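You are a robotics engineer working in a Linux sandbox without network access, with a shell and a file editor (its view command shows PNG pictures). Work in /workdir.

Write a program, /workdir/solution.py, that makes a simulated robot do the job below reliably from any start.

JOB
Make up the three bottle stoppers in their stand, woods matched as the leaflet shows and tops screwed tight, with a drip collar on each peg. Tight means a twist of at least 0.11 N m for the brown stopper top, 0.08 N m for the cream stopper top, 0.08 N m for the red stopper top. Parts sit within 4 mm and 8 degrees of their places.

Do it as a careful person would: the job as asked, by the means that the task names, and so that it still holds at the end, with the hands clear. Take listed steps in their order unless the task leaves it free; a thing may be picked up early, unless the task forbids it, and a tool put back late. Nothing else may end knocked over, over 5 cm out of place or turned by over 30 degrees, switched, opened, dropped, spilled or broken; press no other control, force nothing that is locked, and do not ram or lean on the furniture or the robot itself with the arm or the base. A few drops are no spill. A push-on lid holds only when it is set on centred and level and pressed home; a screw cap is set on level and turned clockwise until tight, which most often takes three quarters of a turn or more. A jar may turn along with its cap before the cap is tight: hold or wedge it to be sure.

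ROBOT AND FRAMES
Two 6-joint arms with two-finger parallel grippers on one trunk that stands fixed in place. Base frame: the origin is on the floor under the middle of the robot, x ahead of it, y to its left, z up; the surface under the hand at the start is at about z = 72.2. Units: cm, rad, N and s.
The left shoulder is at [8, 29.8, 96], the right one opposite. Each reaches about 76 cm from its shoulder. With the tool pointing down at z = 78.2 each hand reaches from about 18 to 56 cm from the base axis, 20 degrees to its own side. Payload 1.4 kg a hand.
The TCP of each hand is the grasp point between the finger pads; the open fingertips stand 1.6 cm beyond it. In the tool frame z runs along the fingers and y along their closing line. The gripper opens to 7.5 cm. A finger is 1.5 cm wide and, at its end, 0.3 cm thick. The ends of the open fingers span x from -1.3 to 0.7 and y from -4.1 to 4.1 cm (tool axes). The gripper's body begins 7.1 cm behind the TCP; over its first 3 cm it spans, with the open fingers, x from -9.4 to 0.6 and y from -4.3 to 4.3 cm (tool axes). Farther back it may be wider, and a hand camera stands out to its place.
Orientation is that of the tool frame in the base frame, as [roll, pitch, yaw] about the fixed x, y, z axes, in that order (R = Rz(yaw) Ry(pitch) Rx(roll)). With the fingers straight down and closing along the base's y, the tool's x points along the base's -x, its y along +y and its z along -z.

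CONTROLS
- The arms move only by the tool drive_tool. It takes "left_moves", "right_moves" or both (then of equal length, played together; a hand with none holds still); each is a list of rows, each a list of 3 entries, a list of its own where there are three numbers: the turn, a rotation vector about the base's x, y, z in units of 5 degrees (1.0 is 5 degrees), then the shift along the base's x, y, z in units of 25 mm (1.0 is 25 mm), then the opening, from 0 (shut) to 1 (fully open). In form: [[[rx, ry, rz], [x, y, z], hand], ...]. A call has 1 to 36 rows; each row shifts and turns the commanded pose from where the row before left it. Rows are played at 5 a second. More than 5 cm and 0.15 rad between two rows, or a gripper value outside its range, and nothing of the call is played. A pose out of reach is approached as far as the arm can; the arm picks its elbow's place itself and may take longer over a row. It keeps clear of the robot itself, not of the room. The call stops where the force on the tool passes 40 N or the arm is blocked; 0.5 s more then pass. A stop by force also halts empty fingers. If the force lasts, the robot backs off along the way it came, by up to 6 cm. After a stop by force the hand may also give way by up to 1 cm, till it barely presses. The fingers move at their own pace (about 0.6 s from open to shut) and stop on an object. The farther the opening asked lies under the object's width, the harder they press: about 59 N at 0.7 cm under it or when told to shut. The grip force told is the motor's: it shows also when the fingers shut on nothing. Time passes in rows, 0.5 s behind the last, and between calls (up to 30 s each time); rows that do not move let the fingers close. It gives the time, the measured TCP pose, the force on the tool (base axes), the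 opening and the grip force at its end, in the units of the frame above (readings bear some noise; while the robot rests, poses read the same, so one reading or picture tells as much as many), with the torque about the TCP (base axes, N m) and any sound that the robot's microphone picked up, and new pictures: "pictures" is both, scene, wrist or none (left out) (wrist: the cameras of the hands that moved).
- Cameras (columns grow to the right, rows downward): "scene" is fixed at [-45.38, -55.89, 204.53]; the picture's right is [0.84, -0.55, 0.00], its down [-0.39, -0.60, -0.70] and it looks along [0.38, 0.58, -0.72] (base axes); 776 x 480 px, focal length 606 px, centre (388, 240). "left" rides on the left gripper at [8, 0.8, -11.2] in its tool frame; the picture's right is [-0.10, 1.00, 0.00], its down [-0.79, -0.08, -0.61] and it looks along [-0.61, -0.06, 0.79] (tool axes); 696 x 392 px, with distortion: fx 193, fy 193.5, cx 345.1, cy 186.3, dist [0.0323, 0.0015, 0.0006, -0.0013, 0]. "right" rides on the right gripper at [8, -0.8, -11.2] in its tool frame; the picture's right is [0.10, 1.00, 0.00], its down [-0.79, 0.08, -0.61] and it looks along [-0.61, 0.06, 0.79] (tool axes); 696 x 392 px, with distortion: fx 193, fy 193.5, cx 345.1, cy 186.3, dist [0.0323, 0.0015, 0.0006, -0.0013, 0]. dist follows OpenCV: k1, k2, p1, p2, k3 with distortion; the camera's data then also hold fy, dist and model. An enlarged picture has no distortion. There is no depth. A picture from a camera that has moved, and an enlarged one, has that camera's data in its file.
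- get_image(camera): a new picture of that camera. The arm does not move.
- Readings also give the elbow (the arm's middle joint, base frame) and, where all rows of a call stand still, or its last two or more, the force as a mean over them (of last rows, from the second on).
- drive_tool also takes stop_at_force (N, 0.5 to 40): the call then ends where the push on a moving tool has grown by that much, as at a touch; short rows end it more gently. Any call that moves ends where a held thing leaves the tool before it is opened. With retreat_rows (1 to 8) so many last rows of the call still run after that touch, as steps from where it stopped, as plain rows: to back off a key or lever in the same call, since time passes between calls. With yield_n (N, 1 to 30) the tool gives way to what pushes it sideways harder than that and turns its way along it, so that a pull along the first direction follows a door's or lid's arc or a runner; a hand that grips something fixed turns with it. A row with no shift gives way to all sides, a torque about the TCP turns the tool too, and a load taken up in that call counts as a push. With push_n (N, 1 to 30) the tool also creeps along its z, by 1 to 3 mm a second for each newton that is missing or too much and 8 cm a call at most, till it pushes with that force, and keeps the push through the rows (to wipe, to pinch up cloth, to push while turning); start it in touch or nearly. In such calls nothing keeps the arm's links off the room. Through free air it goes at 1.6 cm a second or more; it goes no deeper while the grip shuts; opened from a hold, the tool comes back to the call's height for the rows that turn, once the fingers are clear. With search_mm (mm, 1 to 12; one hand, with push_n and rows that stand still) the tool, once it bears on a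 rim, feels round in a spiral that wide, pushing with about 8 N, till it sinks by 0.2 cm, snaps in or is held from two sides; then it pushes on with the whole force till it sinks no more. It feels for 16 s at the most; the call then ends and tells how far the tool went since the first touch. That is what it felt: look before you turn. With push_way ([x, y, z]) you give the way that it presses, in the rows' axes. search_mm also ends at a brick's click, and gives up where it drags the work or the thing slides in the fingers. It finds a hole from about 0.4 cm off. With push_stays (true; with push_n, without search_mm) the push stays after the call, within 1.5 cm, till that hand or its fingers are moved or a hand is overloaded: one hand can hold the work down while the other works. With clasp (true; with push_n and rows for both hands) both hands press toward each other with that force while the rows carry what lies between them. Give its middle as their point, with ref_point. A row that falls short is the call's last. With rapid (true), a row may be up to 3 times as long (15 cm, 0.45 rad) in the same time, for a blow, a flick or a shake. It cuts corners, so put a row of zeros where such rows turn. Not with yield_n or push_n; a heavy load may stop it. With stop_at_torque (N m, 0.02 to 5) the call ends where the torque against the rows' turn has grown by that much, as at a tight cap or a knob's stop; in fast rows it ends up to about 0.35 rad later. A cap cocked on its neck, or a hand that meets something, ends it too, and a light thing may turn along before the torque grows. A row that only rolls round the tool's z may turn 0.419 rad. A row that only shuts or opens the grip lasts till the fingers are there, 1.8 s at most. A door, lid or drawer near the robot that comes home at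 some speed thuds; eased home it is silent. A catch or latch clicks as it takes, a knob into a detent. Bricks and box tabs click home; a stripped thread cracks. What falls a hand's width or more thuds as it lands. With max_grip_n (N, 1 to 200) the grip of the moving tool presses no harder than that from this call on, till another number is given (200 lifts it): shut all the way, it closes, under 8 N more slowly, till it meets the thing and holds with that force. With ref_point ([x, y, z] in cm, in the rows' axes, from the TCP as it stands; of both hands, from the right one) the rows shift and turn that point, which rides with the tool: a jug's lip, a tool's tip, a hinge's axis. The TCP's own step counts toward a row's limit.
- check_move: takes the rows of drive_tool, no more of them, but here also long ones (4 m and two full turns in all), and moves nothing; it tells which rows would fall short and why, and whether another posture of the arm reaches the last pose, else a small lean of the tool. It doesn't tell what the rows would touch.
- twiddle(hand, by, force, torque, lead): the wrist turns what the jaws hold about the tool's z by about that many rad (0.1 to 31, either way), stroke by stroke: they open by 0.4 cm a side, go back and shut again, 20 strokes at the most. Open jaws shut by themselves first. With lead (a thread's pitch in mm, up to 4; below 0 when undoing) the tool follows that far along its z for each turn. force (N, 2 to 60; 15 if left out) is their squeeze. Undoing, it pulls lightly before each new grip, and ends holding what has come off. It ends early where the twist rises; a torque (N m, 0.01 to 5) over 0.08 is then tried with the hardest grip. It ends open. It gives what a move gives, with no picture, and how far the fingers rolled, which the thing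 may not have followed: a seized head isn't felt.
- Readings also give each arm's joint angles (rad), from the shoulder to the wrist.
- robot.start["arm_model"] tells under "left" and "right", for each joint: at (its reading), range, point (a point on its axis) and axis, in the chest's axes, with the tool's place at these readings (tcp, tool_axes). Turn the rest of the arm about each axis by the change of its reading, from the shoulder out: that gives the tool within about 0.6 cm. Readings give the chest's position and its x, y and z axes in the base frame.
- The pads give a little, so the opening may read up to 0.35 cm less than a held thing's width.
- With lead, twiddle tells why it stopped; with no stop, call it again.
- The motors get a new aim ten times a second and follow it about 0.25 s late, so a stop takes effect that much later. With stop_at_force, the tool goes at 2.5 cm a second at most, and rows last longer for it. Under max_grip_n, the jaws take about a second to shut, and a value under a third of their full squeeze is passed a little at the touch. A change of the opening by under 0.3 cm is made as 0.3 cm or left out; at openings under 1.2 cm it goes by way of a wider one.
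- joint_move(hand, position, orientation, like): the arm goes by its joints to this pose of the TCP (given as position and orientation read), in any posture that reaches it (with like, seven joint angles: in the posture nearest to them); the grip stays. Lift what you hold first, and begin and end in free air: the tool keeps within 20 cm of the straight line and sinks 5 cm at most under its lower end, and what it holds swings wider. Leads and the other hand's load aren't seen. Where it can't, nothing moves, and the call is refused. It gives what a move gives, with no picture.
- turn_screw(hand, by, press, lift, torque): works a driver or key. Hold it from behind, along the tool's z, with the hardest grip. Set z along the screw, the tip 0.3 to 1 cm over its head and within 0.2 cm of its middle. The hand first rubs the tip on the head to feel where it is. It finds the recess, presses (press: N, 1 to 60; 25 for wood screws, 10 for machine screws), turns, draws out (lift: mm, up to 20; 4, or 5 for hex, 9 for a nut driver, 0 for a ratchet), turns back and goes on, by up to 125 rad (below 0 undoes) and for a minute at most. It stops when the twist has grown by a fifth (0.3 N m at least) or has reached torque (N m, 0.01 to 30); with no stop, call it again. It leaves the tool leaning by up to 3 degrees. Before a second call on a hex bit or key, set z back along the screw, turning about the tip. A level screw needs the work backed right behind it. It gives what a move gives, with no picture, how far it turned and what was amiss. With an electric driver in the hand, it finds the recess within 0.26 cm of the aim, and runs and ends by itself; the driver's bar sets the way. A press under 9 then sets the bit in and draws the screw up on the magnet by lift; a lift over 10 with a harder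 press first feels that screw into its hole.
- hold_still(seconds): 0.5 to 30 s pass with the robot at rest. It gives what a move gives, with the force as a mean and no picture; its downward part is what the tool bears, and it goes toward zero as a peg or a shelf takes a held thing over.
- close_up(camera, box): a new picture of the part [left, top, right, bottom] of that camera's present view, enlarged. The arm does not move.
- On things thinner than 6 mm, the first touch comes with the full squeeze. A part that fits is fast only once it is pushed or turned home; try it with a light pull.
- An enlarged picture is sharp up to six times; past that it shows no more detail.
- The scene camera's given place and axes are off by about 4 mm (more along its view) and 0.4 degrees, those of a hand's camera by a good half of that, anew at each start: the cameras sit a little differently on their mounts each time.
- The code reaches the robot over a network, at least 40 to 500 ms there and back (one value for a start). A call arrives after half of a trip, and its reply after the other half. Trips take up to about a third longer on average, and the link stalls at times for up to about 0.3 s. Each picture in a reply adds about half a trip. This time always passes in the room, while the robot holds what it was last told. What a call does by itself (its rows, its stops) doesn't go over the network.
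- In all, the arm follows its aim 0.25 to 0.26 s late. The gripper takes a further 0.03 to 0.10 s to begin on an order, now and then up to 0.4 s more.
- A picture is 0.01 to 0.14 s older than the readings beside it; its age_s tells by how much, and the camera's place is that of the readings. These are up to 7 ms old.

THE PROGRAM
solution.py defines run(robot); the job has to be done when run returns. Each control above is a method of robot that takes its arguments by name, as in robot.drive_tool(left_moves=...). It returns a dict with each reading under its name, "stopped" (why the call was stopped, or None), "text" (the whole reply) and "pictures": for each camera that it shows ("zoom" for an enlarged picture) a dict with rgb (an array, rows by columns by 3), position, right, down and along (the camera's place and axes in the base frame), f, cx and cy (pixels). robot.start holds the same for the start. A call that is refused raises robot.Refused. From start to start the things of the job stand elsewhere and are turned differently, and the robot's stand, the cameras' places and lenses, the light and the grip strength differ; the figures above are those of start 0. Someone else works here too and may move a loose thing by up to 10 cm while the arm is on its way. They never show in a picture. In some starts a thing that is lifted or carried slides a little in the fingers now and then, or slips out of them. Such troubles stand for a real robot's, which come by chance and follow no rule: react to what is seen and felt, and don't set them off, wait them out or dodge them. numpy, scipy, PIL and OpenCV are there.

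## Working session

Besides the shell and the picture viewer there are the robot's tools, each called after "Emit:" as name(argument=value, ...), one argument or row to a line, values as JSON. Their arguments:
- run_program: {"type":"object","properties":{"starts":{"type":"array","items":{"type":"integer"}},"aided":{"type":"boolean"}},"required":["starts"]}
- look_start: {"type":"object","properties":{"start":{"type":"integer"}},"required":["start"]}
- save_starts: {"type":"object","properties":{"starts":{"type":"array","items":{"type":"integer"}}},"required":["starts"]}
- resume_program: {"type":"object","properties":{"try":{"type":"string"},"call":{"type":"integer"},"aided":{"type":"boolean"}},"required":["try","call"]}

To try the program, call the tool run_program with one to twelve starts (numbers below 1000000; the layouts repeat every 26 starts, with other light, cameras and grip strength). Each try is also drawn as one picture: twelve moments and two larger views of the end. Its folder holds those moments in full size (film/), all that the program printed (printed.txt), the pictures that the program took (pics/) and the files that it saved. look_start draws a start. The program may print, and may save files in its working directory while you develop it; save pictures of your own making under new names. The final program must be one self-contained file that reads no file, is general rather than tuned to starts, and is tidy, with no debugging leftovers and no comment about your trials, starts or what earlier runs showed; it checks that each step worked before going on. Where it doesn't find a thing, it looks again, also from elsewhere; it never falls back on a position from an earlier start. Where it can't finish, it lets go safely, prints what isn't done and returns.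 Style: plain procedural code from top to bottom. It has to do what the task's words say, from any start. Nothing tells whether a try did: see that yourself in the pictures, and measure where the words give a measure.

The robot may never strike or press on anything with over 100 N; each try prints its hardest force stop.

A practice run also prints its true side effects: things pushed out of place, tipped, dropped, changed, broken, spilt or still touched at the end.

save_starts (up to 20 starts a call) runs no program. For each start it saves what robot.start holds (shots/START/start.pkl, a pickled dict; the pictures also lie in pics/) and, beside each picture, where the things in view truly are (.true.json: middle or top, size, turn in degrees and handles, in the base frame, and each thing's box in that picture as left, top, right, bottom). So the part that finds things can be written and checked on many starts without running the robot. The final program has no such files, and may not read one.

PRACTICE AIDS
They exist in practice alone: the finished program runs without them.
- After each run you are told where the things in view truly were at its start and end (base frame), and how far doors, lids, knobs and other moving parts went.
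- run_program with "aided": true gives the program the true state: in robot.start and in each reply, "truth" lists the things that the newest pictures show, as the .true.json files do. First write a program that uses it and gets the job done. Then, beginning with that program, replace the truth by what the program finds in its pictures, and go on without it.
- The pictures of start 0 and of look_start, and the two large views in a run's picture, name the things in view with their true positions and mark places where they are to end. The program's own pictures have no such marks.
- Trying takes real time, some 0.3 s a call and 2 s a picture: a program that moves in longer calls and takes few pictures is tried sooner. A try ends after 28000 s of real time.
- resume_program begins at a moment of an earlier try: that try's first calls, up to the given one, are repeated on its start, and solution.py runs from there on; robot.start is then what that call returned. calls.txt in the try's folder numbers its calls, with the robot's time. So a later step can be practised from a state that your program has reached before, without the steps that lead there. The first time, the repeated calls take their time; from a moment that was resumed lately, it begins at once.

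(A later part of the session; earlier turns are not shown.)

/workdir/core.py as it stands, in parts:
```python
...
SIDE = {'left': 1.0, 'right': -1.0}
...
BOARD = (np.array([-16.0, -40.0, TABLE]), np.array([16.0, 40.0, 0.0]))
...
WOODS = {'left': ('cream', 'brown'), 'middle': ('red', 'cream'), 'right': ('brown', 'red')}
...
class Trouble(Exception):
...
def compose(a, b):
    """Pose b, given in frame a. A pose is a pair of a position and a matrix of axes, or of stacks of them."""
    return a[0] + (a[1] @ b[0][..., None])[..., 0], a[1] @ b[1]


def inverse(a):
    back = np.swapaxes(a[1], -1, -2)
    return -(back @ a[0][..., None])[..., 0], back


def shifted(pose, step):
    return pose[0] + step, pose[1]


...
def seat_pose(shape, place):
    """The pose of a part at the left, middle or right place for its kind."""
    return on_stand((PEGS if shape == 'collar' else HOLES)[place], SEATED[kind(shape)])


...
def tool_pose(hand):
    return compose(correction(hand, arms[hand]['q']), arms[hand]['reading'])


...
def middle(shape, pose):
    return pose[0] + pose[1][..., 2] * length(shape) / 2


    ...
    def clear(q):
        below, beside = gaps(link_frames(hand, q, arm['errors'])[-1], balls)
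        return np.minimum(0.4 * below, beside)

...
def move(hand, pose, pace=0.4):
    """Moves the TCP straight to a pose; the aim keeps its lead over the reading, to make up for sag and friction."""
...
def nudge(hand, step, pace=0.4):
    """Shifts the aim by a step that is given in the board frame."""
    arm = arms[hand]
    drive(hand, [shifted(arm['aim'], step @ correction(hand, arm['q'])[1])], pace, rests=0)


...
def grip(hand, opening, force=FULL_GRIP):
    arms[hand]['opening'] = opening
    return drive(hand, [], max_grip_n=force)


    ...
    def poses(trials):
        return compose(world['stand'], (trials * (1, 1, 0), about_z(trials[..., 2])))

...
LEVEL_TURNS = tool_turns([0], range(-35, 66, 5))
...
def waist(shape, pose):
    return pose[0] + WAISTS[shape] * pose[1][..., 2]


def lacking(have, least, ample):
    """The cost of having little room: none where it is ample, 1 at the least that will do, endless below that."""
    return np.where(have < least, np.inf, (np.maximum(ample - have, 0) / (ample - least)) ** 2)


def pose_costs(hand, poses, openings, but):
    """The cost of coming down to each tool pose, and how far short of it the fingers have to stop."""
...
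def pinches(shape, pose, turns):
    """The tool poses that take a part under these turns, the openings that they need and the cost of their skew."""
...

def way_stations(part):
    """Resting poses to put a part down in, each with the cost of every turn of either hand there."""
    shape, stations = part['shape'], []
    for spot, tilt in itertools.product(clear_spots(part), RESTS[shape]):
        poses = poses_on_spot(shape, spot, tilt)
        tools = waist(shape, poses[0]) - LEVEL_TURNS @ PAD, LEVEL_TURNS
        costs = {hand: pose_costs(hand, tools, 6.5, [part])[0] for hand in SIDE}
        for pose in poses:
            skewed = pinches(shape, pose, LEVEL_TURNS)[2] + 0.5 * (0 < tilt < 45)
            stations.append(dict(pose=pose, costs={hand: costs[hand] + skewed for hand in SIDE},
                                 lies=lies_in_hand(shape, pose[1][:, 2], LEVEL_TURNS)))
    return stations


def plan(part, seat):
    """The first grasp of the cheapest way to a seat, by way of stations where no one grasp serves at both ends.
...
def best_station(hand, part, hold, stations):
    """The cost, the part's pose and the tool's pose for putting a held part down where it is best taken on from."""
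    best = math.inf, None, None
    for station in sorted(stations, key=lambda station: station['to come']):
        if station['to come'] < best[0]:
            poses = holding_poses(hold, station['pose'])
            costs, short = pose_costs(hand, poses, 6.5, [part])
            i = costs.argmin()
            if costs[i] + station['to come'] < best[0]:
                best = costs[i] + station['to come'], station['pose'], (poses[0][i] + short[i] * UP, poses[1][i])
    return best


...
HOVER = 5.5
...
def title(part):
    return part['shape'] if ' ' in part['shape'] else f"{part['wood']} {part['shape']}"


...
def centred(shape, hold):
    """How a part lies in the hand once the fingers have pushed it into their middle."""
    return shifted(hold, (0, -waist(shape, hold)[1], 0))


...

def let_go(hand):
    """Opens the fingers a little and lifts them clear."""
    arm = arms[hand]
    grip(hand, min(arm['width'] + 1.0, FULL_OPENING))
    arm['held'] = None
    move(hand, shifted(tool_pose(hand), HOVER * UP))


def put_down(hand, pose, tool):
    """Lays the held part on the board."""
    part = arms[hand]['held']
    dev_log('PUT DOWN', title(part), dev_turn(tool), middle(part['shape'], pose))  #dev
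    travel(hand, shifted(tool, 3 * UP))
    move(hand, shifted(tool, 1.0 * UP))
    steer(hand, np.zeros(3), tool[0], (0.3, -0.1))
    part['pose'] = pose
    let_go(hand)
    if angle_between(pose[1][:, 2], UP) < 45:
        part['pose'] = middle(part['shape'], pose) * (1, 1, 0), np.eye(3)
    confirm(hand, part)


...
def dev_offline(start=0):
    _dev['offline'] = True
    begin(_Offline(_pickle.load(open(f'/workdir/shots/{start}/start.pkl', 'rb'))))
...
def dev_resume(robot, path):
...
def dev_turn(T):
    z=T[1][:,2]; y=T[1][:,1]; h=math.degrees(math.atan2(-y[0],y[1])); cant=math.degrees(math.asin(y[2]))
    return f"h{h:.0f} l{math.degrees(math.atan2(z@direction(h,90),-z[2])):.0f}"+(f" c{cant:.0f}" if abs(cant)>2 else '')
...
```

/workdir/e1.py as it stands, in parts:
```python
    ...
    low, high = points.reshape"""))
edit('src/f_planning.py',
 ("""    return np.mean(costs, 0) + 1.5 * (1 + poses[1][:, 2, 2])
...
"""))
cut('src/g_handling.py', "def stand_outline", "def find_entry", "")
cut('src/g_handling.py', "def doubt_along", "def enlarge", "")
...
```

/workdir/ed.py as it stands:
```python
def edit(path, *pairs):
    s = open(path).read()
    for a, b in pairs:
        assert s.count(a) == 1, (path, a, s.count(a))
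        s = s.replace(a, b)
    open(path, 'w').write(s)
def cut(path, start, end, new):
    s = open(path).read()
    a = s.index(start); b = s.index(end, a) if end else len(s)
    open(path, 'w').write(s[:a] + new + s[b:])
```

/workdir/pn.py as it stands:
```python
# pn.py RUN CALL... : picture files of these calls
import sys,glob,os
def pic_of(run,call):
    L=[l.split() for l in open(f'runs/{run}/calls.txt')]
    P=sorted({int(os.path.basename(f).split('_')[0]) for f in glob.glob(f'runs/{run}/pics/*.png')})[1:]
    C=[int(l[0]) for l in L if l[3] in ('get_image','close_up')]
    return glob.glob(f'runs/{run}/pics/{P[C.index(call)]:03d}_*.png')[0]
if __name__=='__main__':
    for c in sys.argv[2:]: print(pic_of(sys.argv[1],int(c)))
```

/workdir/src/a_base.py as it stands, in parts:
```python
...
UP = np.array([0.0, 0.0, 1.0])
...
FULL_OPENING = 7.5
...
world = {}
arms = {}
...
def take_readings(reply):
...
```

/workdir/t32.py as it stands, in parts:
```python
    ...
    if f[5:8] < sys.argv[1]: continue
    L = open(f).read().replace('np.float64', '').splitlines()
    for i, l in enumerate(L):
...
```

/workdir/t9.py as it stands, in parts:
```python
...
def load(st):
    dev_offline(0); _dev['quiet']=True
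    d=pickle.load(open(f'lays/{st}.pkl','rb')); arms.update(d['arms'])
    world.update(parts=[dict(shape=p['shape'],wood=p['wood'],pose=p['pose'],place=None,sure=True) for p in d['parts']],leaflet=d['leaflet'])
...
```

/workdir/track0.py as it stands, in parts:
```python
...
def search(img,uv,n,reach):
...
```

View /workdir/v/m.png

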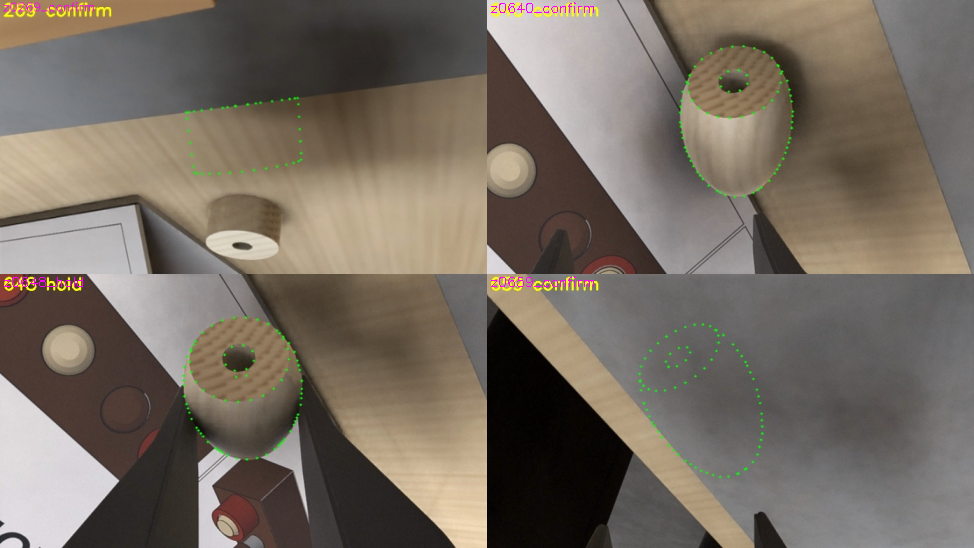

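```bash
cd /workdir && export OMP_NUM_THREADS=1 && cat > t33.py <<'E'
import pn, json, cv2, numpy as np, sys
run = '044_start129'
L = [l.split() for l in open(f'runs/{run}/calls.txt')]
ims = []
for l in L:
    c = int(l[0])
    if l[3] == 'get_image' and 100 <= c <= 270:
        f = pn.pic_of(run, c); J = json.load(open(f[:-4] + '.json'))
        if 'left' not in f: continue
        P = np.array([73, 19.5, 73.2]) - J['position']
        x, y, z = P @ J['right'], P @ J['down'], P @ J['along']
        if z < 3: continue
        u, v = J['cx'] + J['f'] * x / z, J['cy'] + J['f'] * y / z
        if not (0 < u < 696 and 0 < v < 392): continue
        im = cv2.imread(f); r = J['f'] * 10 / z
        M = np.array([[80 / r, 0, 80 - 80 / r * u], [0, 80 / r, 80 - 80 / r * v]])
        im = cv2.warpAffine(im, M, (160, 160), flags=cv2.INTER_CUBIC)[::-1, ::-1].copy(); cv2.putText(im, str(c), (2, 14), 0, 0.5, (0, 0, 255), 2); ims.append(im)
while len(ims) % 7: ims.append(ims[0] * 0)
cv2.imwrite('v/m.png', np.vstack([np.hstack(ims[i:i + 7]) for i in range(0, len(ims), 7)]))
E
python t33.py; grep "PLAN\|confirm" runs/044_start129/log.txt | head -12 | sed 's/np.float64//g' | cut -c1-120
```

```text
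[106 153s] PLAN steel cone left 0.75 h94 l44 opening 3.97 stations 0
[110 166s] confirm steel cone [(0.59)] 134 moved [-0.22 -0.18 -0.  ] 
[140 203s] PLAN steel cone left 0.57 h-19 l40 opening 3.93 stations 0
[144 211s] confirm steel cone [(0.59)] 134 moved [-0.11  0.09  0.09] 
[171 243s] PLAN steel cone left 0.48 h-6 l35 opening 3.98 stations 0
[175 249s] confirm steel cone [(0.5)] 134 moved [-0.12  0.08  0.1 ] 
[203 280s] PLAN brown ring left 1.03 h-79 l44 opening 4.6 stations 0
[207 291s] confirm brown ring [(0.77)] 62 moved [-0.05  0.1  -0.01] 
[234 322s] PLAN red ring left 2.05 h-41 l52 opening 4.6 stations 0
[238 331s] confirm red ring [(0.8)] 62 moved [-0.13 -0.    0.14] 
[265 362s] PLAN cream ring left 6.7 h-15 l42 c-10 opening 4.6 stations 350
[269 369s] confirm cream ring [(0.43)] 42 moved [0.02 0.   0.  ] 
```

View /workdir/v/m.png

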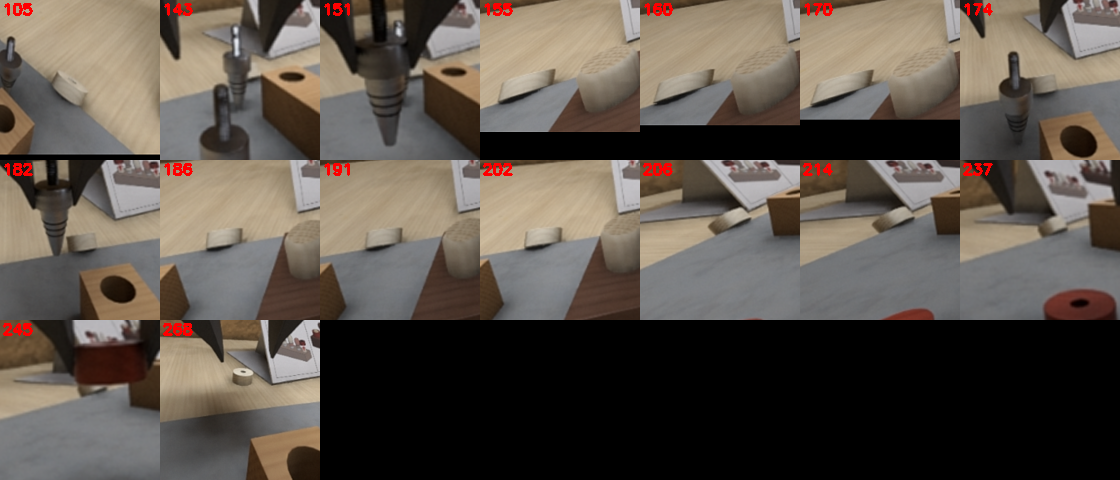

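```bash
cd /workdir && export OMP_NUM_THREADS=1 && sed -n '648,659p' runs/044_start98/calls.txt && cat > exp20.py <<'E'
def watch(tag):
    r = world['robot'].drive_tool(left_moves=[[[0, 0, 0], [0, 0, 0], float(arms['left']['opening'] / FULL_OPENING)]], pictures='both')
    take_readings(r)
    T = [t for t in r['truth'] if t['name'] == 'cream stopper top']
    print(tag, r['time'], 'tcp', r['left_position'], r['left_orientation'], 'w', r['left_width'], [(t['centre'], t['yaw'], t['tilt']) for t in T])
def run(robot):
    dev_resume(robot, '/workdir/runs/044_start98/s0634_red_top.pkl')
    arm = arms['left']; arm['opening'] = 0; arm['aim'] = arm['reading']
    watch('held')
    grip('left', arm['width'] + 1.0)
    watch('open'); watch('open'); watch('open')
    for i in range(5):
        nudge('left', 1.0 * UP)
        watch('up')
E
python build.py exp20.py
```

```text
648 804.7 s close_up
649 813.5 s drive_tool
650 821.3 s drive_tool
651 822.9 s drive_tool
652 824.0 s drive_tool
653 824.8 s drive_tool
654 825.6 s drive_tool
655 826.6 s drive_tool
656 828.0 s drive_tool
657 829.2 s hold_still
658 829.3 s get_image
659 829.5 s close_up
DUPLICATE run
```

Emit:
resume_program(
  try="044_start98",
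  call=654,
  aided=true,
)

```text
start 98: the program ran to its end; ended at 840 s after 15 calls; force stops 0; side effects: none; picture: runs/045_start98/film.png
truly, at the start (base frame, cm): steel stopper cone middle [32.7, 46.1, 77.3], turned 58.0 degrees; cream spacer ring middle [43.1, 37.3, 74.2], turned -35.0 degrees; steel stopper cone middle [28.0, 38.8, 77.3], turned -166.0 degrees; red spacer ring middle [49.3, 36.6, 74.2], turned 146.0 degrees; steel stopper cone middle [43.5, 47.9, 77.3], turned -147.0 degrees; brown spacer ring middle [57.8, 35.5, 74.2], turned -111.0 degrees; wide drip collar middle [49.3, -21.0, 74.4], turned -97.0 degrees; wide drip collar middle [37.3, -14.5, 74.4], turned 28.0 degrees; brown stopper top middle [53.3, -11.9, 75.1], turned 25.0 degrees; cream stopper top middle [63.6, 2.3, 73.8], turned 157.0 degrees; red stopper top middle [57.8, -4.6, 75.2], turned 16.0 degrees; stopper parts board middle [42.5, 9.0, 74.8], turned -90.0 degrees; walnut stopper stand middle [48.5, 9.0, 76.7], turned -90.0 degrees
truly, at the end (base frame, cm): steel stopper cone middle [48.5, 3.2, 77.7], turned -140.0 degrees; cream spacer ring middle [48.5, 14.8, 79.8], turned -33.0 degrees; red spacer ring middle [48.4, 9.0, 79.8], turned -55.0 degrees; brown spacer ring middle [48.5, 3.3, 79.8], turned -52.0 degrees; wide drip collar middle [49.3, -21.0, 74.4], turned -97.0 degrees; wide drip collar middle [37.3, -14.5, 74.4], turned 28.0 degrees; brown stopper top middle [48.5, 14.8, 82.8], turned -35.0 degrees; cream stopper top middle [31.0, 11.7, 75.1], turned -29.0 degrees; red stopper top middle [48.5, 3.2, 82.4], turned 14.0 degrees; stopper parts board middle [42.5, 9.0, 74.8], turned -90.0 degrees; walnut stopper stand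 middle [48.5, 9.0, 76.7], turned -90.0 degrees; stopper set leaflet middle [75.5, 10.9, 85.5], turned -94.0 degrees
held 826.5 tcp [31.75, 11.82, 76.25] [-2.808, 0.447, 1.202] w 3.13 [([31.2, 11.5, 75.1], -29.0, 90)]
open 828.3 tcp [31.67, 11.85, 76.13] [-2.801, 0.452, 1.204] w 4.12 [([31.5, 11.4, 75.1], -29.0, 90)]
open 829.3 tcp [31.67, 11.85, 76.13] [-2.801, 0.452, 1.204] w 4.12 [([31.5, 11.4, 75.1], -29.0, 90)]
open 830.2 tcp [31.67, 11.85, 76.13] [-2.801, 0.452, 1.204] w 4.12 [([31.5, 11.4, 75.1], -29.0, 90)]
up 832.1 tcp [31.47, 11.96, 76.79] [-2.791, 0.45, 1.209] w 4.12 [([31.0, 11.7, 75.1], -29.0, 90)]
up 833.9 tcp [31.51, 12.0, 77.88] [-2.792, 0.452, 1.209] w 4.12 [([31.0, 11.7, 75.1], -29.0, 90)]
up 835.8 tcp [31.45, 12.01, 78.91] [-2.794, 0.452, 1.208] w 4.12 [([31.0, 11.7, 75.1], -29.0, 90)]
up 837.5 tcp [31.43, 11.98, 79.88] [-2.794, 0.452, 1.208] w 4.12 [([31.0, 11.7, 75.1], -29.0, 90)]
up 839.4 tcp [31.42, 12.01, 80.8] [-2.794, 0.452, 1.207] w 4.12 [([31.0, 11.7, 75.1], -29.0, 90)]
```

```bash
cd /workdir && export OMP_NUM_THREADS=1 && python - <<'E'
from ed import *
edit('src/g_handling.py',
('''def let_go(hand):
    """Opens the fingers a little and lifts them clear."""
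    arm = arms[hand]
    grip(hand, min(arm['width'] + 1.0, FULL_OPENING))
    arm['held'] = None
    move(hand, shifted(tool_pose(hand), HOVER * UP))
''','''def let_go(hand, gaps_of_fingers=(1.0,), pace=0.4):
    """Opens the fingers by each of these steps and lifts them clear."""
    arm = arms[hand]
    for step in gaps_of_fingers:
        grip(hand, min(arm['width'] + step, FULL_OPENING))
        arm['held'] = None
    move(hand, shifted(tool_pose(hand), HOVER * UP), pace)
'''.replace('gaps_of_fingers', 'steps')),
('''    """Lays the held part on the board."""
''','''    """Lays the held part on the board. The fingers stay beside it till it lies still, and leave it slowly."""
'''),
('''    part['pose'] = pose
    let_go(hand)
    if angle''','''    part['pose'] = pose
    let_go(hand, (0.8, 0.8, 1.0), 0.13)
    if angle'''))
edit('src/f_planning.py',
('''def way_stations(part):
''','''def rolling_cost(shape, pose):
    """The cost of laying a part on its side where it has only a short way to roll to an edge of the board."""
    across = np.abs(np.cross(pose[1][:, 2], UP)[:2])
    if np.linalg.norm(across) < 0.7:
        return 0.0
    return 1.5 * lacking(((BOARD[1] - np.abs(waist(shape, pose)))[:2] / (across + 1e-6)).min(), 2, 13)


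def way_stations(part):
'''),
('''            skewed = pinches(shape, pose, LEVEL_TURNS)[2] + 0.5 * (0 < tilt < 45)
            stations.append(dict(pose=pose, costs={hand: costs[hand] + skewed for hand in SIDE},
''','''            skewed = pinches(shape, pose, LEVEL_TURNS)[2] + 0.5 * (0 < tilt < 45) + rolling_cost(shape, pose) / 2
            stations.append(dict(pose=pose, costs={hand: costs[hand] + skewed for hand in SIDE},
'''),
('''            costs, short = pose_costs(hand, poses, 6.5, [part])
            i = costs.argmin()
''','''            costs, short = pose_costs(hand, poses, 6.5, [part])
            costs += 6 * poses[1][:, 2, 1] ** 2 + rolling_cost(part['shape'], station['pose']) / 2
            i = costs.argmin()
'''))
E
python build.py && cat > t34.py <<'E'
import sys, glob, pickle, importlib, numpy as np, re
import core as C
for run, call in [('044_start98', 648), ('043_start66', 328), ('043_start70', 463), ('044_start77', 574), ('043_start73', 454), ('044_start79', 317), ('043_start75', 594), ('043_start76', 191), ('044_start100', 459)]:
    path = [f for f in sorted(glob.glob(f'runs/{run}/s0*.pkl')) if int(f.split('/')[-1][1:5]) < call and 'missing' not in f][-1]
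    line = [l for l in open(f'runs/{run}/log.txt') if l.startswith(f'[{call} ') and 'PUT' in l][0]
    C.dev_offline(0); d = pickle.load(open(path, 'rb')); C.arms.update(d['arms']); C.world.update(d['world']); C.world['failed'] = []
    name = re.search(r'DOWN (.*?) h', line).group(1)
    p = [p for p in C.world['parts'] if C.title(p) == name and p['place'] is None][0]
    place = {'cone': 'left'}.get(p['shape']) or [k for k, w in C.WOODS.items() if w[1] == p['wood']][0]
    way = C.plan(p, C.seat_pose(p['shape'], place))
    hold = C.centred(p['shape'], C.compose(C.inverse(way['pose']), p['pose']))
    cost, pose, tool = C.best_station(way['hand'], p, hold, way['stations'])
    print(run, line.split('DOWN')[1].strip(), '->', round(way['cost'], 1), way['hand'], C.dev_turn(way['pose']), '|', round(cost, 1), C.dev_turn(tool), C.middle(p['shape'], pose), pose[1][:, 2], round(float(C.rolling_cost(p['shape'], pose)), 2))
E
python t34.py
```

```text
044_start98 cream top h-119 l29 c-18 [-11.28   2.52   1.7 ] -> 10.9 left h58 l22 c-28 | 4.5 h100 l29 c3 [-3.14 33.53  1.7 ] [-0.26  0.97  0.  ] 0.0
043_start66 cream top h45 l4 [-11.39 -35.39   1.7 ] -> 3.6 right h-42 l-0 | 3.6 h15 l-0 [-11.53  -1.14   1.7 ] [-0.97 -0.26  0.  ] 0.0
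043_start70 cream top h121 l-10 [-11.28 -18.52   1.7 ] -> 3.6 right h-29 l-10 | 3.6 h105 l-10 [ -3.14 -20.47   1.7 ] [-0.26  0.97  0.  ] 0.0
044_start77 cream top h-1 l49 c-2 [-10.86 -28.47   1.7 ] -> 13.8 right h32 l49 c-10 | 4.6 h60 l52 [-5.39 -8.61  1.7 ] [-0.71  0.71  0.  ] 0.0
043_start73 cream top h-60 l-28 [-11.28   7.48   1.7 ] -> 3.6 right h21 l-30 | 3.6 h-105 l-29 [  1.14 -34.47   1.7 ] [0.26 0.97 0.  ] 0.0
044_start79 brown top h65 l27 [-11.24 -11.41   1.91] -> 3.5 right h21 l20 | 3.5 h75 l22 [ -3.12 -25.46   1.91] [0.25 0.92 0.31] 0.0
043_start75 red top h58 l-10 [-11.15 -35.26   1.68] -> 3.5 right h-96 l-35 | 3.5 h105 l-12 [ -2.92 -27.29   1.68] [-0.26  0.96  0.05] 0.0
043_start76 steel cone h-105 l29 [-10.81  11.7    1.24] -> 3.6 left h-42 l30 | 3.6 h75 l31 [ 0.81 34.3   1.24] [0.25 0.94 0.24] 0.0
044_start100 cream top h-90 l34 [-11.   -20.45   1.7 ] -> 3.6 right h52 l-5 | 3.6 h105 l-5 [ -3.14 -22.47   1.7 ] [-0.26  0.97  0.  ] 0.0
```

```bash
cd /workdir && export OMP_NUM_THREADS=1 && python - <<'E'
from ed import *
edit('src/f_planning.py',
('''    if np.linalg.norm(across) < 0.7:
        return 0.0
    return 1.5 * lacking(((BOARD[1] - np.abs(waist(shape, pose)))[:2] / (across + 1e-6)).min(), 2, 13)
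''','''    way = ((BOARD[1] - np.abs(waist(shape, pose)))[:2] / (across + 1e-6)).min()
    return np.clip(1 - way / 13, 0, 1) ** 2 * (np.linalg.norm(across) > 0.7)
'''),
(" + rolling_cost(shape, pose) / 2", " + rolling_cost(shape, pose)"),
("rolling_cost(part['shape'], station['pose']) / 2", "rolling_cost(part['shape'], station['pose'])"))
E
python build.py && python t34.py | cut -c1-200 | head -4; cat src/c_parts.py | sed -n 1,148p
```

```text
044_start98 cream top h-119 l29 c-18 [-11.28   2.52   1.7 ] -> 10.9 left h58 l22 c-28 | 4.5 h100 l29 c3 [-3.14 33.53  1.7 ] [-0.26  0.97  0.  ] 0.0
043_start66 cream top h45 l4 [-11.39 -35.39   1.7 ] -> 3.6 right h-42 l-0 | 3.6 h15 l-0 [-11.53  -1.14   1.7 ] [-0.97 -0.26  0.  ] 0.0
043_start70 cream top h121 l-10 [-11.28 -18.52   1.7 ] -> 3.6 right h-29 l-10 | 3.6 h105 l-10 [ -3.14 -20.47   1.7 ] [-0.26  0.97  0.  ] 0.0
044_start77 cream top h-1 l49 c-2 [-10.86 -28.47   1.7 ] -> 13.8 right h32 l49 c-10 | 4.6 h60 l52 [-5.39 -8.61  1.7 ] [-0.71  0.71  0.  ] 0.0
# ---------------------------------------------------------------- the look of a part

def distance_table(profile):
    """The distance to a solid of revolution, by height (from -8) and radius, in steps of a millimetre."""
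    corners = np.float32(np.add(profile, (0, 8)))
    return np.array([[-cv2.pointPolygonTest(corners, (r / 10, z / 10), True) for r in range(90)] for z in range(240)])


def outline_table(profile, bands):
    """Where a solid may show edges: rows of radius, height and normals along its sides, and round its rims."""
    corners = np.array(profile, float)
    steps = np.roll(corners, -1, 0) - corners
    normals = unit(steps[:, ::-1] * (1, -1))
    sides, rims = [], []
    for corner, step, before, after in zip(corners, steps, np.roll(normals, 1, 0), normals):
        count = round(np.linalg.norm(step) / 0.3) if after[0] > 0.15 else 0
        sides += [(*corner + step * (i + 0.5) / count, *after, way) for i in range(count) for way in (-1, 1)]
        circles = [(corner, before, before @ after < 0.8)] if corner[0] > 0 else []
        circles += [(corner + step * (z - corner[1]) / step[1], after, True)
                    for z in bands if 0 < z - corner[1] < step[1]]
        for place, normal, sharp in circles:
            count = round(place[0] * 2 * math.pi / 0.33)
            rims += [(*place, *normal, *after, sharp, 2 * math.pi * (i + 0.5) / count) for i in range(count)]
    return np.array(sides), np.array(rims)


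DISTANCES = {shape: distance_table(profile) for shape, profile in PROFILES.items()}
OUTLINES = {shape: outline_table(profile, CONE_BANDS if kind(shape) in ('cone', 'stopper') else ())
            for shape, profile in PROFILES.items()}


def local_distance(points, shape):
    rows = np.clip(np.rint(points[..., 2] * 10) + 80, 0, 239).astype(int)
    radius = np.hypot(points[..., 0], points[..., 1])
    return DISTANCES[shape][rows, np.minimum(np.rint(radius * 10), 89).astype(int)] + np.maximum(radius - 8.9, 0)


def part_distance(points, shape, pose):
    return local_distance((points - pose[0]) @ pose[1], shape)


def length(shape):
    return max(z for _, z in PROFILES[shape])


def middle(shape, pose):
    return pose[0] + pose[1][..., 2] * length(shape) / 2


def reversed_pose(shape, pose):
    return compose(pose, (length(shape) * UP, about_x(math.pi)))


def round_axis(radius, height, angle):
    return np.stack(np.broadcast_arrays(radius * np.cos(angle), radius * np.sin(angle), height), -1)


def skin(shape):
    """Points all round a part, in its own frame."""
    return np.vstack([round_axis(r, z, np.arange(12) * math.pi / 6) for r, z in PROFILES[shape] if r > 0])


def outline(shape, pose, origin):
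    """The points and tangents of a part's edges as seen from origin, and which of them it does not hide itself."""
    sides, rims = OUTLINES[shape]
    eye = ((origin - pose[0])[..., None, :] @ pose[1])
    far, bearing, high = np.hypot(eye[..., 0], eye[..., 1]) + 1e-6, np.arctan2(eye[..., 1], eye[..., 0]), eye[..., 2]
    r, z, out, up, way = sides.T
    graze = (out * r + up * (z - high)) / (out * far)
    angle = bearing + way * np.arccos(np.clip(graze, -1, 1))
    points, tangents, shown = [round_axis(r, z, angle)], [round_axis(-up, out, angle)], [np.abs(graze) < 1]
    r, z, out, up, next_out, next_up, sharp, angle = rims.T
    one, two = [a * (far * np.cos(angle) - r) + b * (high - z) > 0 for a, b in ((out, up), (next_out, next_up))]
    points.append(round_axis(r, z, bearing + angle))
    tangents.append(round_axis(1, 0, bearing + angle + math.pi / 2))
    shown.append((one != two) | (one & (sharp > 0)))
    points, shown = np.concatenate(points, -2), np.concatenate(shown, -1)
    back = unit(eye - points)
    for step in (0.25, 0.5, 0.9, 1.4, 2.0, 2.7, 3.5, 4.5, 5.5):
        shown &= local_distance(points + step * back, shape) > -0.06
    axes = np.swapaxes(pose[1], -1, -2)
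    return pose[0][..., None, :] + points @ axes, np.concatenate(tangents, -2) @ axes, shown


def hidden_by(others, points, origin):
    """Which points lie behind any of the other things, given as shape and pose."""
    hidden = np.zeros(len(points), bool)
    back = unit(origin - points)
    for shape, pose in others:
        nearest = ((middle(shape, pose) - points) * back).sum(1)
        steps = np.maximum(nearest[:, None] + np.arange(-4, 4.1, 0.4), 0.3)
        hidden |= (part_distance(points[:, None] + steps[..., None] * back[:, None], shape, pose) < 0.03).any(1)
    return hidden


def fit_edges(edges_of, pose, views, doubt, spans):
    """Moves a thing from its expected pose till its edges fit the pictures, searching so many cm to either side.

    Each of several pictures may be a little off. Tells the pose, the share of edges met and their number.
    """
    expected, slips = pose, np.zeros((len(views), 3))
    stiffness = np.eye(6 + slips.size) / (0.07 if len(views) > 1 else 1e-3) ** 2
    stiffness[:6, :6] = np.linalg.inv(doubt)
    share, count = 0.0, 0
    for span in spans:
        slopes, rows = [], []
        for i, view in enumerate(views):
            points, tangents = edges_of(shifted(pose, slips[i]), view)
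            if len(points) < 8:
                continue
            pixels, normals = edge_normals(view, points, tangents)
            across = ((project(view, points + 1e-3 * np.eye(3)[:, None]) - pixels) * normals).sum(2).T / 1e-3
            scale = np.linalg.norm(across, axis=1)
            offsets, strength = find_edges(view, pixels, normals, max(span * np.median(scale), 1.5))
            noise = np.hypot(0.4, 0.012 * scale)
            slopes.append(np.c_[across, np.cross(points - pose[0], across), np.kron(np.eye(len(views))[i], across)]
                          / noise[:, None])
            trust = np.clip(strength / 6 - 0.3, 0, 1)
            rows.append(np.c_[offsets / noise, trust, np.maximum(span * scale, 1.5) / noise])
        if not rows:
            break
        offsets, trust, width = np.vstack(rows).T
        change, _, rest = robust_step(np.vstack(slopes), offsets, 0.3 * trust, 0.3 * width, stiffness,
                                      np.r_[difference(pose, expected), -slips.ravel()])
        pose, slips = nudged(pose, change), slips + change[6:].reshape(-1, 3)
        share, count = (trust * np.exp(-(rest / 2) ** 2)).mean(), len(rest)
    return pose, share, count


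def fit_part(shape, pose, views, doubt, spans=(0.5, 0.5, 0.4, 0.3, 0.25, 0.2, 0.15, 0.15), others=()):
    """Fits a part to the pictures; the doubt is about its middle, and the others may hide some of it."""
    to_foot = -length(shape) / 2 * UP, np.eye(3)
    others = [other for other in others if np.linalg.norm(other[1][0] - pose[0]) < 12]

    def edges_of(centre, view):
        points, tangents, shown = outline(shape, compose(centre, to_foot), view['eye'][0])
        shown &= in_sight(view, points) & ~hidden_by(others, points, view['eye'][0])
        return points[shown], tangents[shown]

    centre, share, count = fit_edges(edges_of, (middle(shape, pose), pose[1]), views, doubt, spans)
    return compose(centre, to_foot), share, count


def fit_round_about(shape, pose, views, doubt, others=()):
    """Fits a part from its pose and from beside it, since a shine or a shadow may catch a single fit."""
    strays = [np.zeros(3)] + [0.45 * direction(heading, 90) for heading in range(0, 360, 90)]
    fits = [fit_part(shape, shifted(pose, stray), views, doubt, others=others) for stray in strays]
    return max(fits, key=lambda fit: fit[1] + 0.05 * (fit is fits[0]))
```

```bash
cd /workdir
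cat src/c_search.py | sed -n 1,254p | grep -v '#dev$' | head -150
```

```text
# ---------------------------------------------------------------- finding the parts

# The ways that each shape may lie: the tilt of its axis, and into how many headings that is split.
POSTURES = {'cone': ((0, 1), (64, 30), (77, 30), (91, 30)), 'ring': ((0, 1), (36, 10), (65, 12), (90, 16)),
            'collar': ((0, 1), (26, 10), (60, 12), (90, 16)), 'red top': ((0, 1), (80, 14), (105, 14), (180, 1)),
            'brown top': ((0, 1), (72, 18), (100, 18)), 'cream top': ((0, 1), (70, 14), (90, 18), (110, 14))}
POSTURES.update({shape: ((75, 45), (84, 45)) for shape in TOP_HEIGHTS})

# The woods and the steel against the grey board: logarithms of red to green, green to blue and brightness.
COLOURS = {'red': (0.72, 0.18, -0.45), 'brown': (0.3, 0.2, -0.57), 'cream': (0.06, 0.11, 0.35),
           'steel': (0.03, 0.0, -0.2)}
COLOUR_SPREADS = {'red': (0.13, 0.1, 0.2), 'brown': (0.06, 0.08, 0.2), 'cream': (0.04, 0.05, 0.22),
                  'steel': (0.06, 0.07, 0.4)}

# The share of its edges that a picture has to show for a part to count as found.
ENOUGH = {'cone': 0.32, 'ring': 0.45, 'top': 0.45, 'stopper': 0.32, 'collar': 0.45}


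def known_things(but=()):
    """The shapes and poses of the pegs and of the parts whose places are known."""
    return ([('peg', on_stand(y, STAND[1][2])) for y in PEGS.values()]
            + [(part['shape'], part['pose']) for part in world['parts']
               if part['pose'] is not None and not among(part, but)])


def gradients(view, blur):
    """The products of a picture's gradients across and down, relative to its brightness."""
    soft = softened(view, blur)
    gain = 100 / (50 + soft.mean(2, keepdims=True)) * math.hypot(blur, 1.1) / 8
    across, down = cv2.Sobel(soft, -1, 1, 0) * gain, cv2.Sobel(soft, -1, 0, 1) * gain
    return np.dstack([(across * across).sum(2), (across * down).sum(2), (down * down).sum(2)])


def gradient_across(tensor, normals):
    """The square of the gradient along each normal."""
    x, y = normals[..., 0], normals[..., 1]
    return tensor[..., 0] * x * x + 2 * tensor[..., 1] * x * y + tensor[..., 2] * y * y


def search_on_table(score, centre, spread):
    """The x, y and turn within the spread round a centre that get the best score, and that score."""
    draws = np.random.default_rng(0).uniform(-1, 1, (9000, 3))
    trials = centre + draws * spread
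    for count, shrink in ((12, 0.1), (6, 0.03), (3, 0.01)):
        scores = np.concatenate([score(some) for some in np.array_split(trials, 9)])
        trials = (trials[np.argsort(-scores)[:count], None] + draws[:150] * spread * shrink).reshape(-1, 3)
    scores = score(trials)
    return trials[scores.argmax()], scores.max()


def find_leaflet(views):
    """Finds the leaflet's easel as the white sheet behind the board."""
    rim = [(way, z) for way in (-1, 1) for z in np.arange(1, 20, 2.0) / 15 - 1]
    rim += [(y, -1) for y in np.arange(-0.95, 1, 0.1)]
    inner, outer = [np.array([(0, y * (21.06 + out), 15 + z * (15 + out)) for y, z in rim]) for out in (-0.5, 0.5)]
    views = [view for view in views if in_picture(view, np.array([[27, y, 1.0] for y in range(-20, 21, 5)])).sum() > 2]

    def frames(trials):
        return trials * (1, 1, 0) + (TABLE + 0.63) * UP, about_z(trials[..., 2]) @ about_y(LEAFLET_LEAN)

    def score(trials):
        places, axes = frames(trials)
        total = np.zeros(len(trials))
        for view in views:
            pixels = [project(view, places[:, None] + points @ np.swapaxes(axes, 1, 2)) for points in (inner, outer)]
            white, beside = [colours_at(view, p)[..., 2] for p in pixels]
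            free = in_frame(view, pixels[0]) & in_frame(view, pixels[1])
            total += (np.clip((white - beside) / (white + beside + 40), -0.15, 0.15) * free).sum(1)
        return total

    best, merit = search_on_table(score, np.array([26.0, 0, 0]), np.array([9, 22, 0.45]))
    if merit > 3:
        world['leaflet'] = frames(best)


def busy_pixels(view, known):
    """Where a picture shows edges that no known thing accounts for, and where it can't tell."""
    tensor = gradients(view, 0.7)
    busy = np.clip(np.sqrt(tensor[..., 0] + tensor[..., 2]) / 8 - 0.6, 0, 1)
    edges = visible_edges(view, np.vstack([furniture_edges(), box_edges(RACK, 1.0, True),
                                           placed_edges(box_edges(STAND, 1.0, True), world['stand'])]))
    for a, b in zip(*[np.int32(np.rint(project(view, edges[:, :3] + way * edges[:, 3:6]))) for way in (-0.55, 0.55)]):
        cv2.line(busy, a, b, 0, 5)
    covered = view['blocked'].copy()
    solids = [pose[0] + skin(shape) @ pose[1].T for shape, pose in known]
    if world['leaflet'] is not None:
        sheet = np.array([(0, y, z) for y in np.linspace(-21.3, 21.3, 9) for z in (-0.9, 5, 10, 15)])
        solids.append(world['leaflet'][0] + sheet @ world['leaflet'][1].T)
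    for points in solids:
        ahead = points[unit(points - view['eye'][0]) @ view['eye'][1][:, 2] > 0.3]
        if len(ahead) > 2:
            cv2.fillConvexPoly(covered, cv2.convexHull(np.int32(np.rint(project(view, ahead)))), 255)
    busy[cv2.dilate(covered, np.ones((7, 7), np.uint8)) > 0] = 0
    return busy, covered


def busy_spots(views, known):
    """Places on the board and the table where the pictures agree on something lying or standing, the surest first."""
    grid = np.moveaxis(np.mgrid[-18.5:32:0.25, -52:58:0.25, 0:1][..., 0], 0, -1)
    grid[..., 2] = surface_height(grid)
    total, weight = np.zeros((2, 3) + grid.shape[:2])
    for view in views:
        busy, covered = busy_pixels(view, known)
        for level, height in enumerate((1.3, 3.5, 6.3)):
            points = grid + height * UP
            pixels, far = project(view, points), np.linalg.norm(points - view['eye'][0], axis=-1)
            seen = np.float32(in_sight(view, points) & (far < 55) & (sample(covered, pixels) == 0))
            shown = cv2.GaussianBlur(seen, (0, 0), 5)
            density = cv2.GaussianBlur(sample(busy, pixels) * seen, (0, 0), 5) / (shown + 0.01) * 25 / far
            trust = shown ** 3 * (25 / far) ** 2
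            total[level] += trust * np.log(1 + density / 0.02)
            weight[level] += trust
    low, half_way, high = total / (weight + 0.2)
    vote = np.float32(np.maximum(low, 1.1 * np.minimum(half_way, high)))
    long_edges = [cv2.morphologyEx(vote, cv2.MORPH_OPEN, np.ones(line, np.uint8)) for line in ((1, 99), (99, 1))]
    vote -= 0.8 * np.maximum(*long_edges)
    peaks = (vote == cv2.dilate(vote, np.ones((13, 13), np.uint8))) & (vote > 0.5)
    return list(grid[peaks][np.argsort(-vote[peaks])] + 1.4 * UP)


def best_views(views, point, count):
    """The sharpest pictures of a place, each from another side."""
    around = point + np.array([[0, 0, 0], [2, 0, 0], [-2, 0, 0], [0, 2, 0], [0, -2, 0], [0, 0, 3]])
    merits = [in_sight(view, around).mean() ** 3 * view['focal'][0] / np.linalg.norm(view['eye'][0] - point)
              for view in views]
    chosen = []
    for i in np.argsort(merits)[::-1]:
        if merits[i] > 1 and all(np.linalg.norm(views[i]['eye'][0] - other['eye'][0]) > 2 for other in chosen):
            chosen.append(views[i])
    return chosen[:count]


def resting_scores(shape, axes, spot, views, tensors):
    """For each turn, where round a spot the resting shape has its edges on the most gradient, and that score."""
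    half = axes[:, :, 2] * length(shape) / 2
    reach_out = max(2.0, 0.38 * length(shape))
    steps = np.array([(x, y, 0.0) for x in np.arange(-reach_out, reach_out + 0.1, 0.4)
                      for y in np.arange(-reach_out, reach_out + 0.1, 0.4) if math.hypot(x, y) < reach_out + 0.2])
    hull = skin(shape)[::2] @ np.swapaxes(axes, 1, 2) - half[:, None]
    centres = spot * (1, 1, 0) + steps + np.zeros((len(axes), 1, 1))
    centres[..., 2] = (surface_height(centres[:, :, None] + hull[:, None], 0.3) - hull[:, None, :, 2]).max(-1)
    usual = np.median(centres, 1)
    scores = np.zeros(centres.shape[:2])
    for view, whole in zip(views, tensors):
        points, tangents, shown = outline(shape, (usual - half, axes), view['eye'][0])
        which = np.nonzero(shown & in_sight(view, points) & (np.arange(shown.shape[1]) % 2 == 0))
        pixels, normals = edge_normals(view, points[which], tangents[which])
        shifts = project(view, centres) - project(view, usual)[:, None]
        tensor = sample(whole, np.float32(pixels)[:, None] + np.float32(shifts)[which[0]])
        across = gradient_across(tensor, np.float32(normals)[:, None])
```

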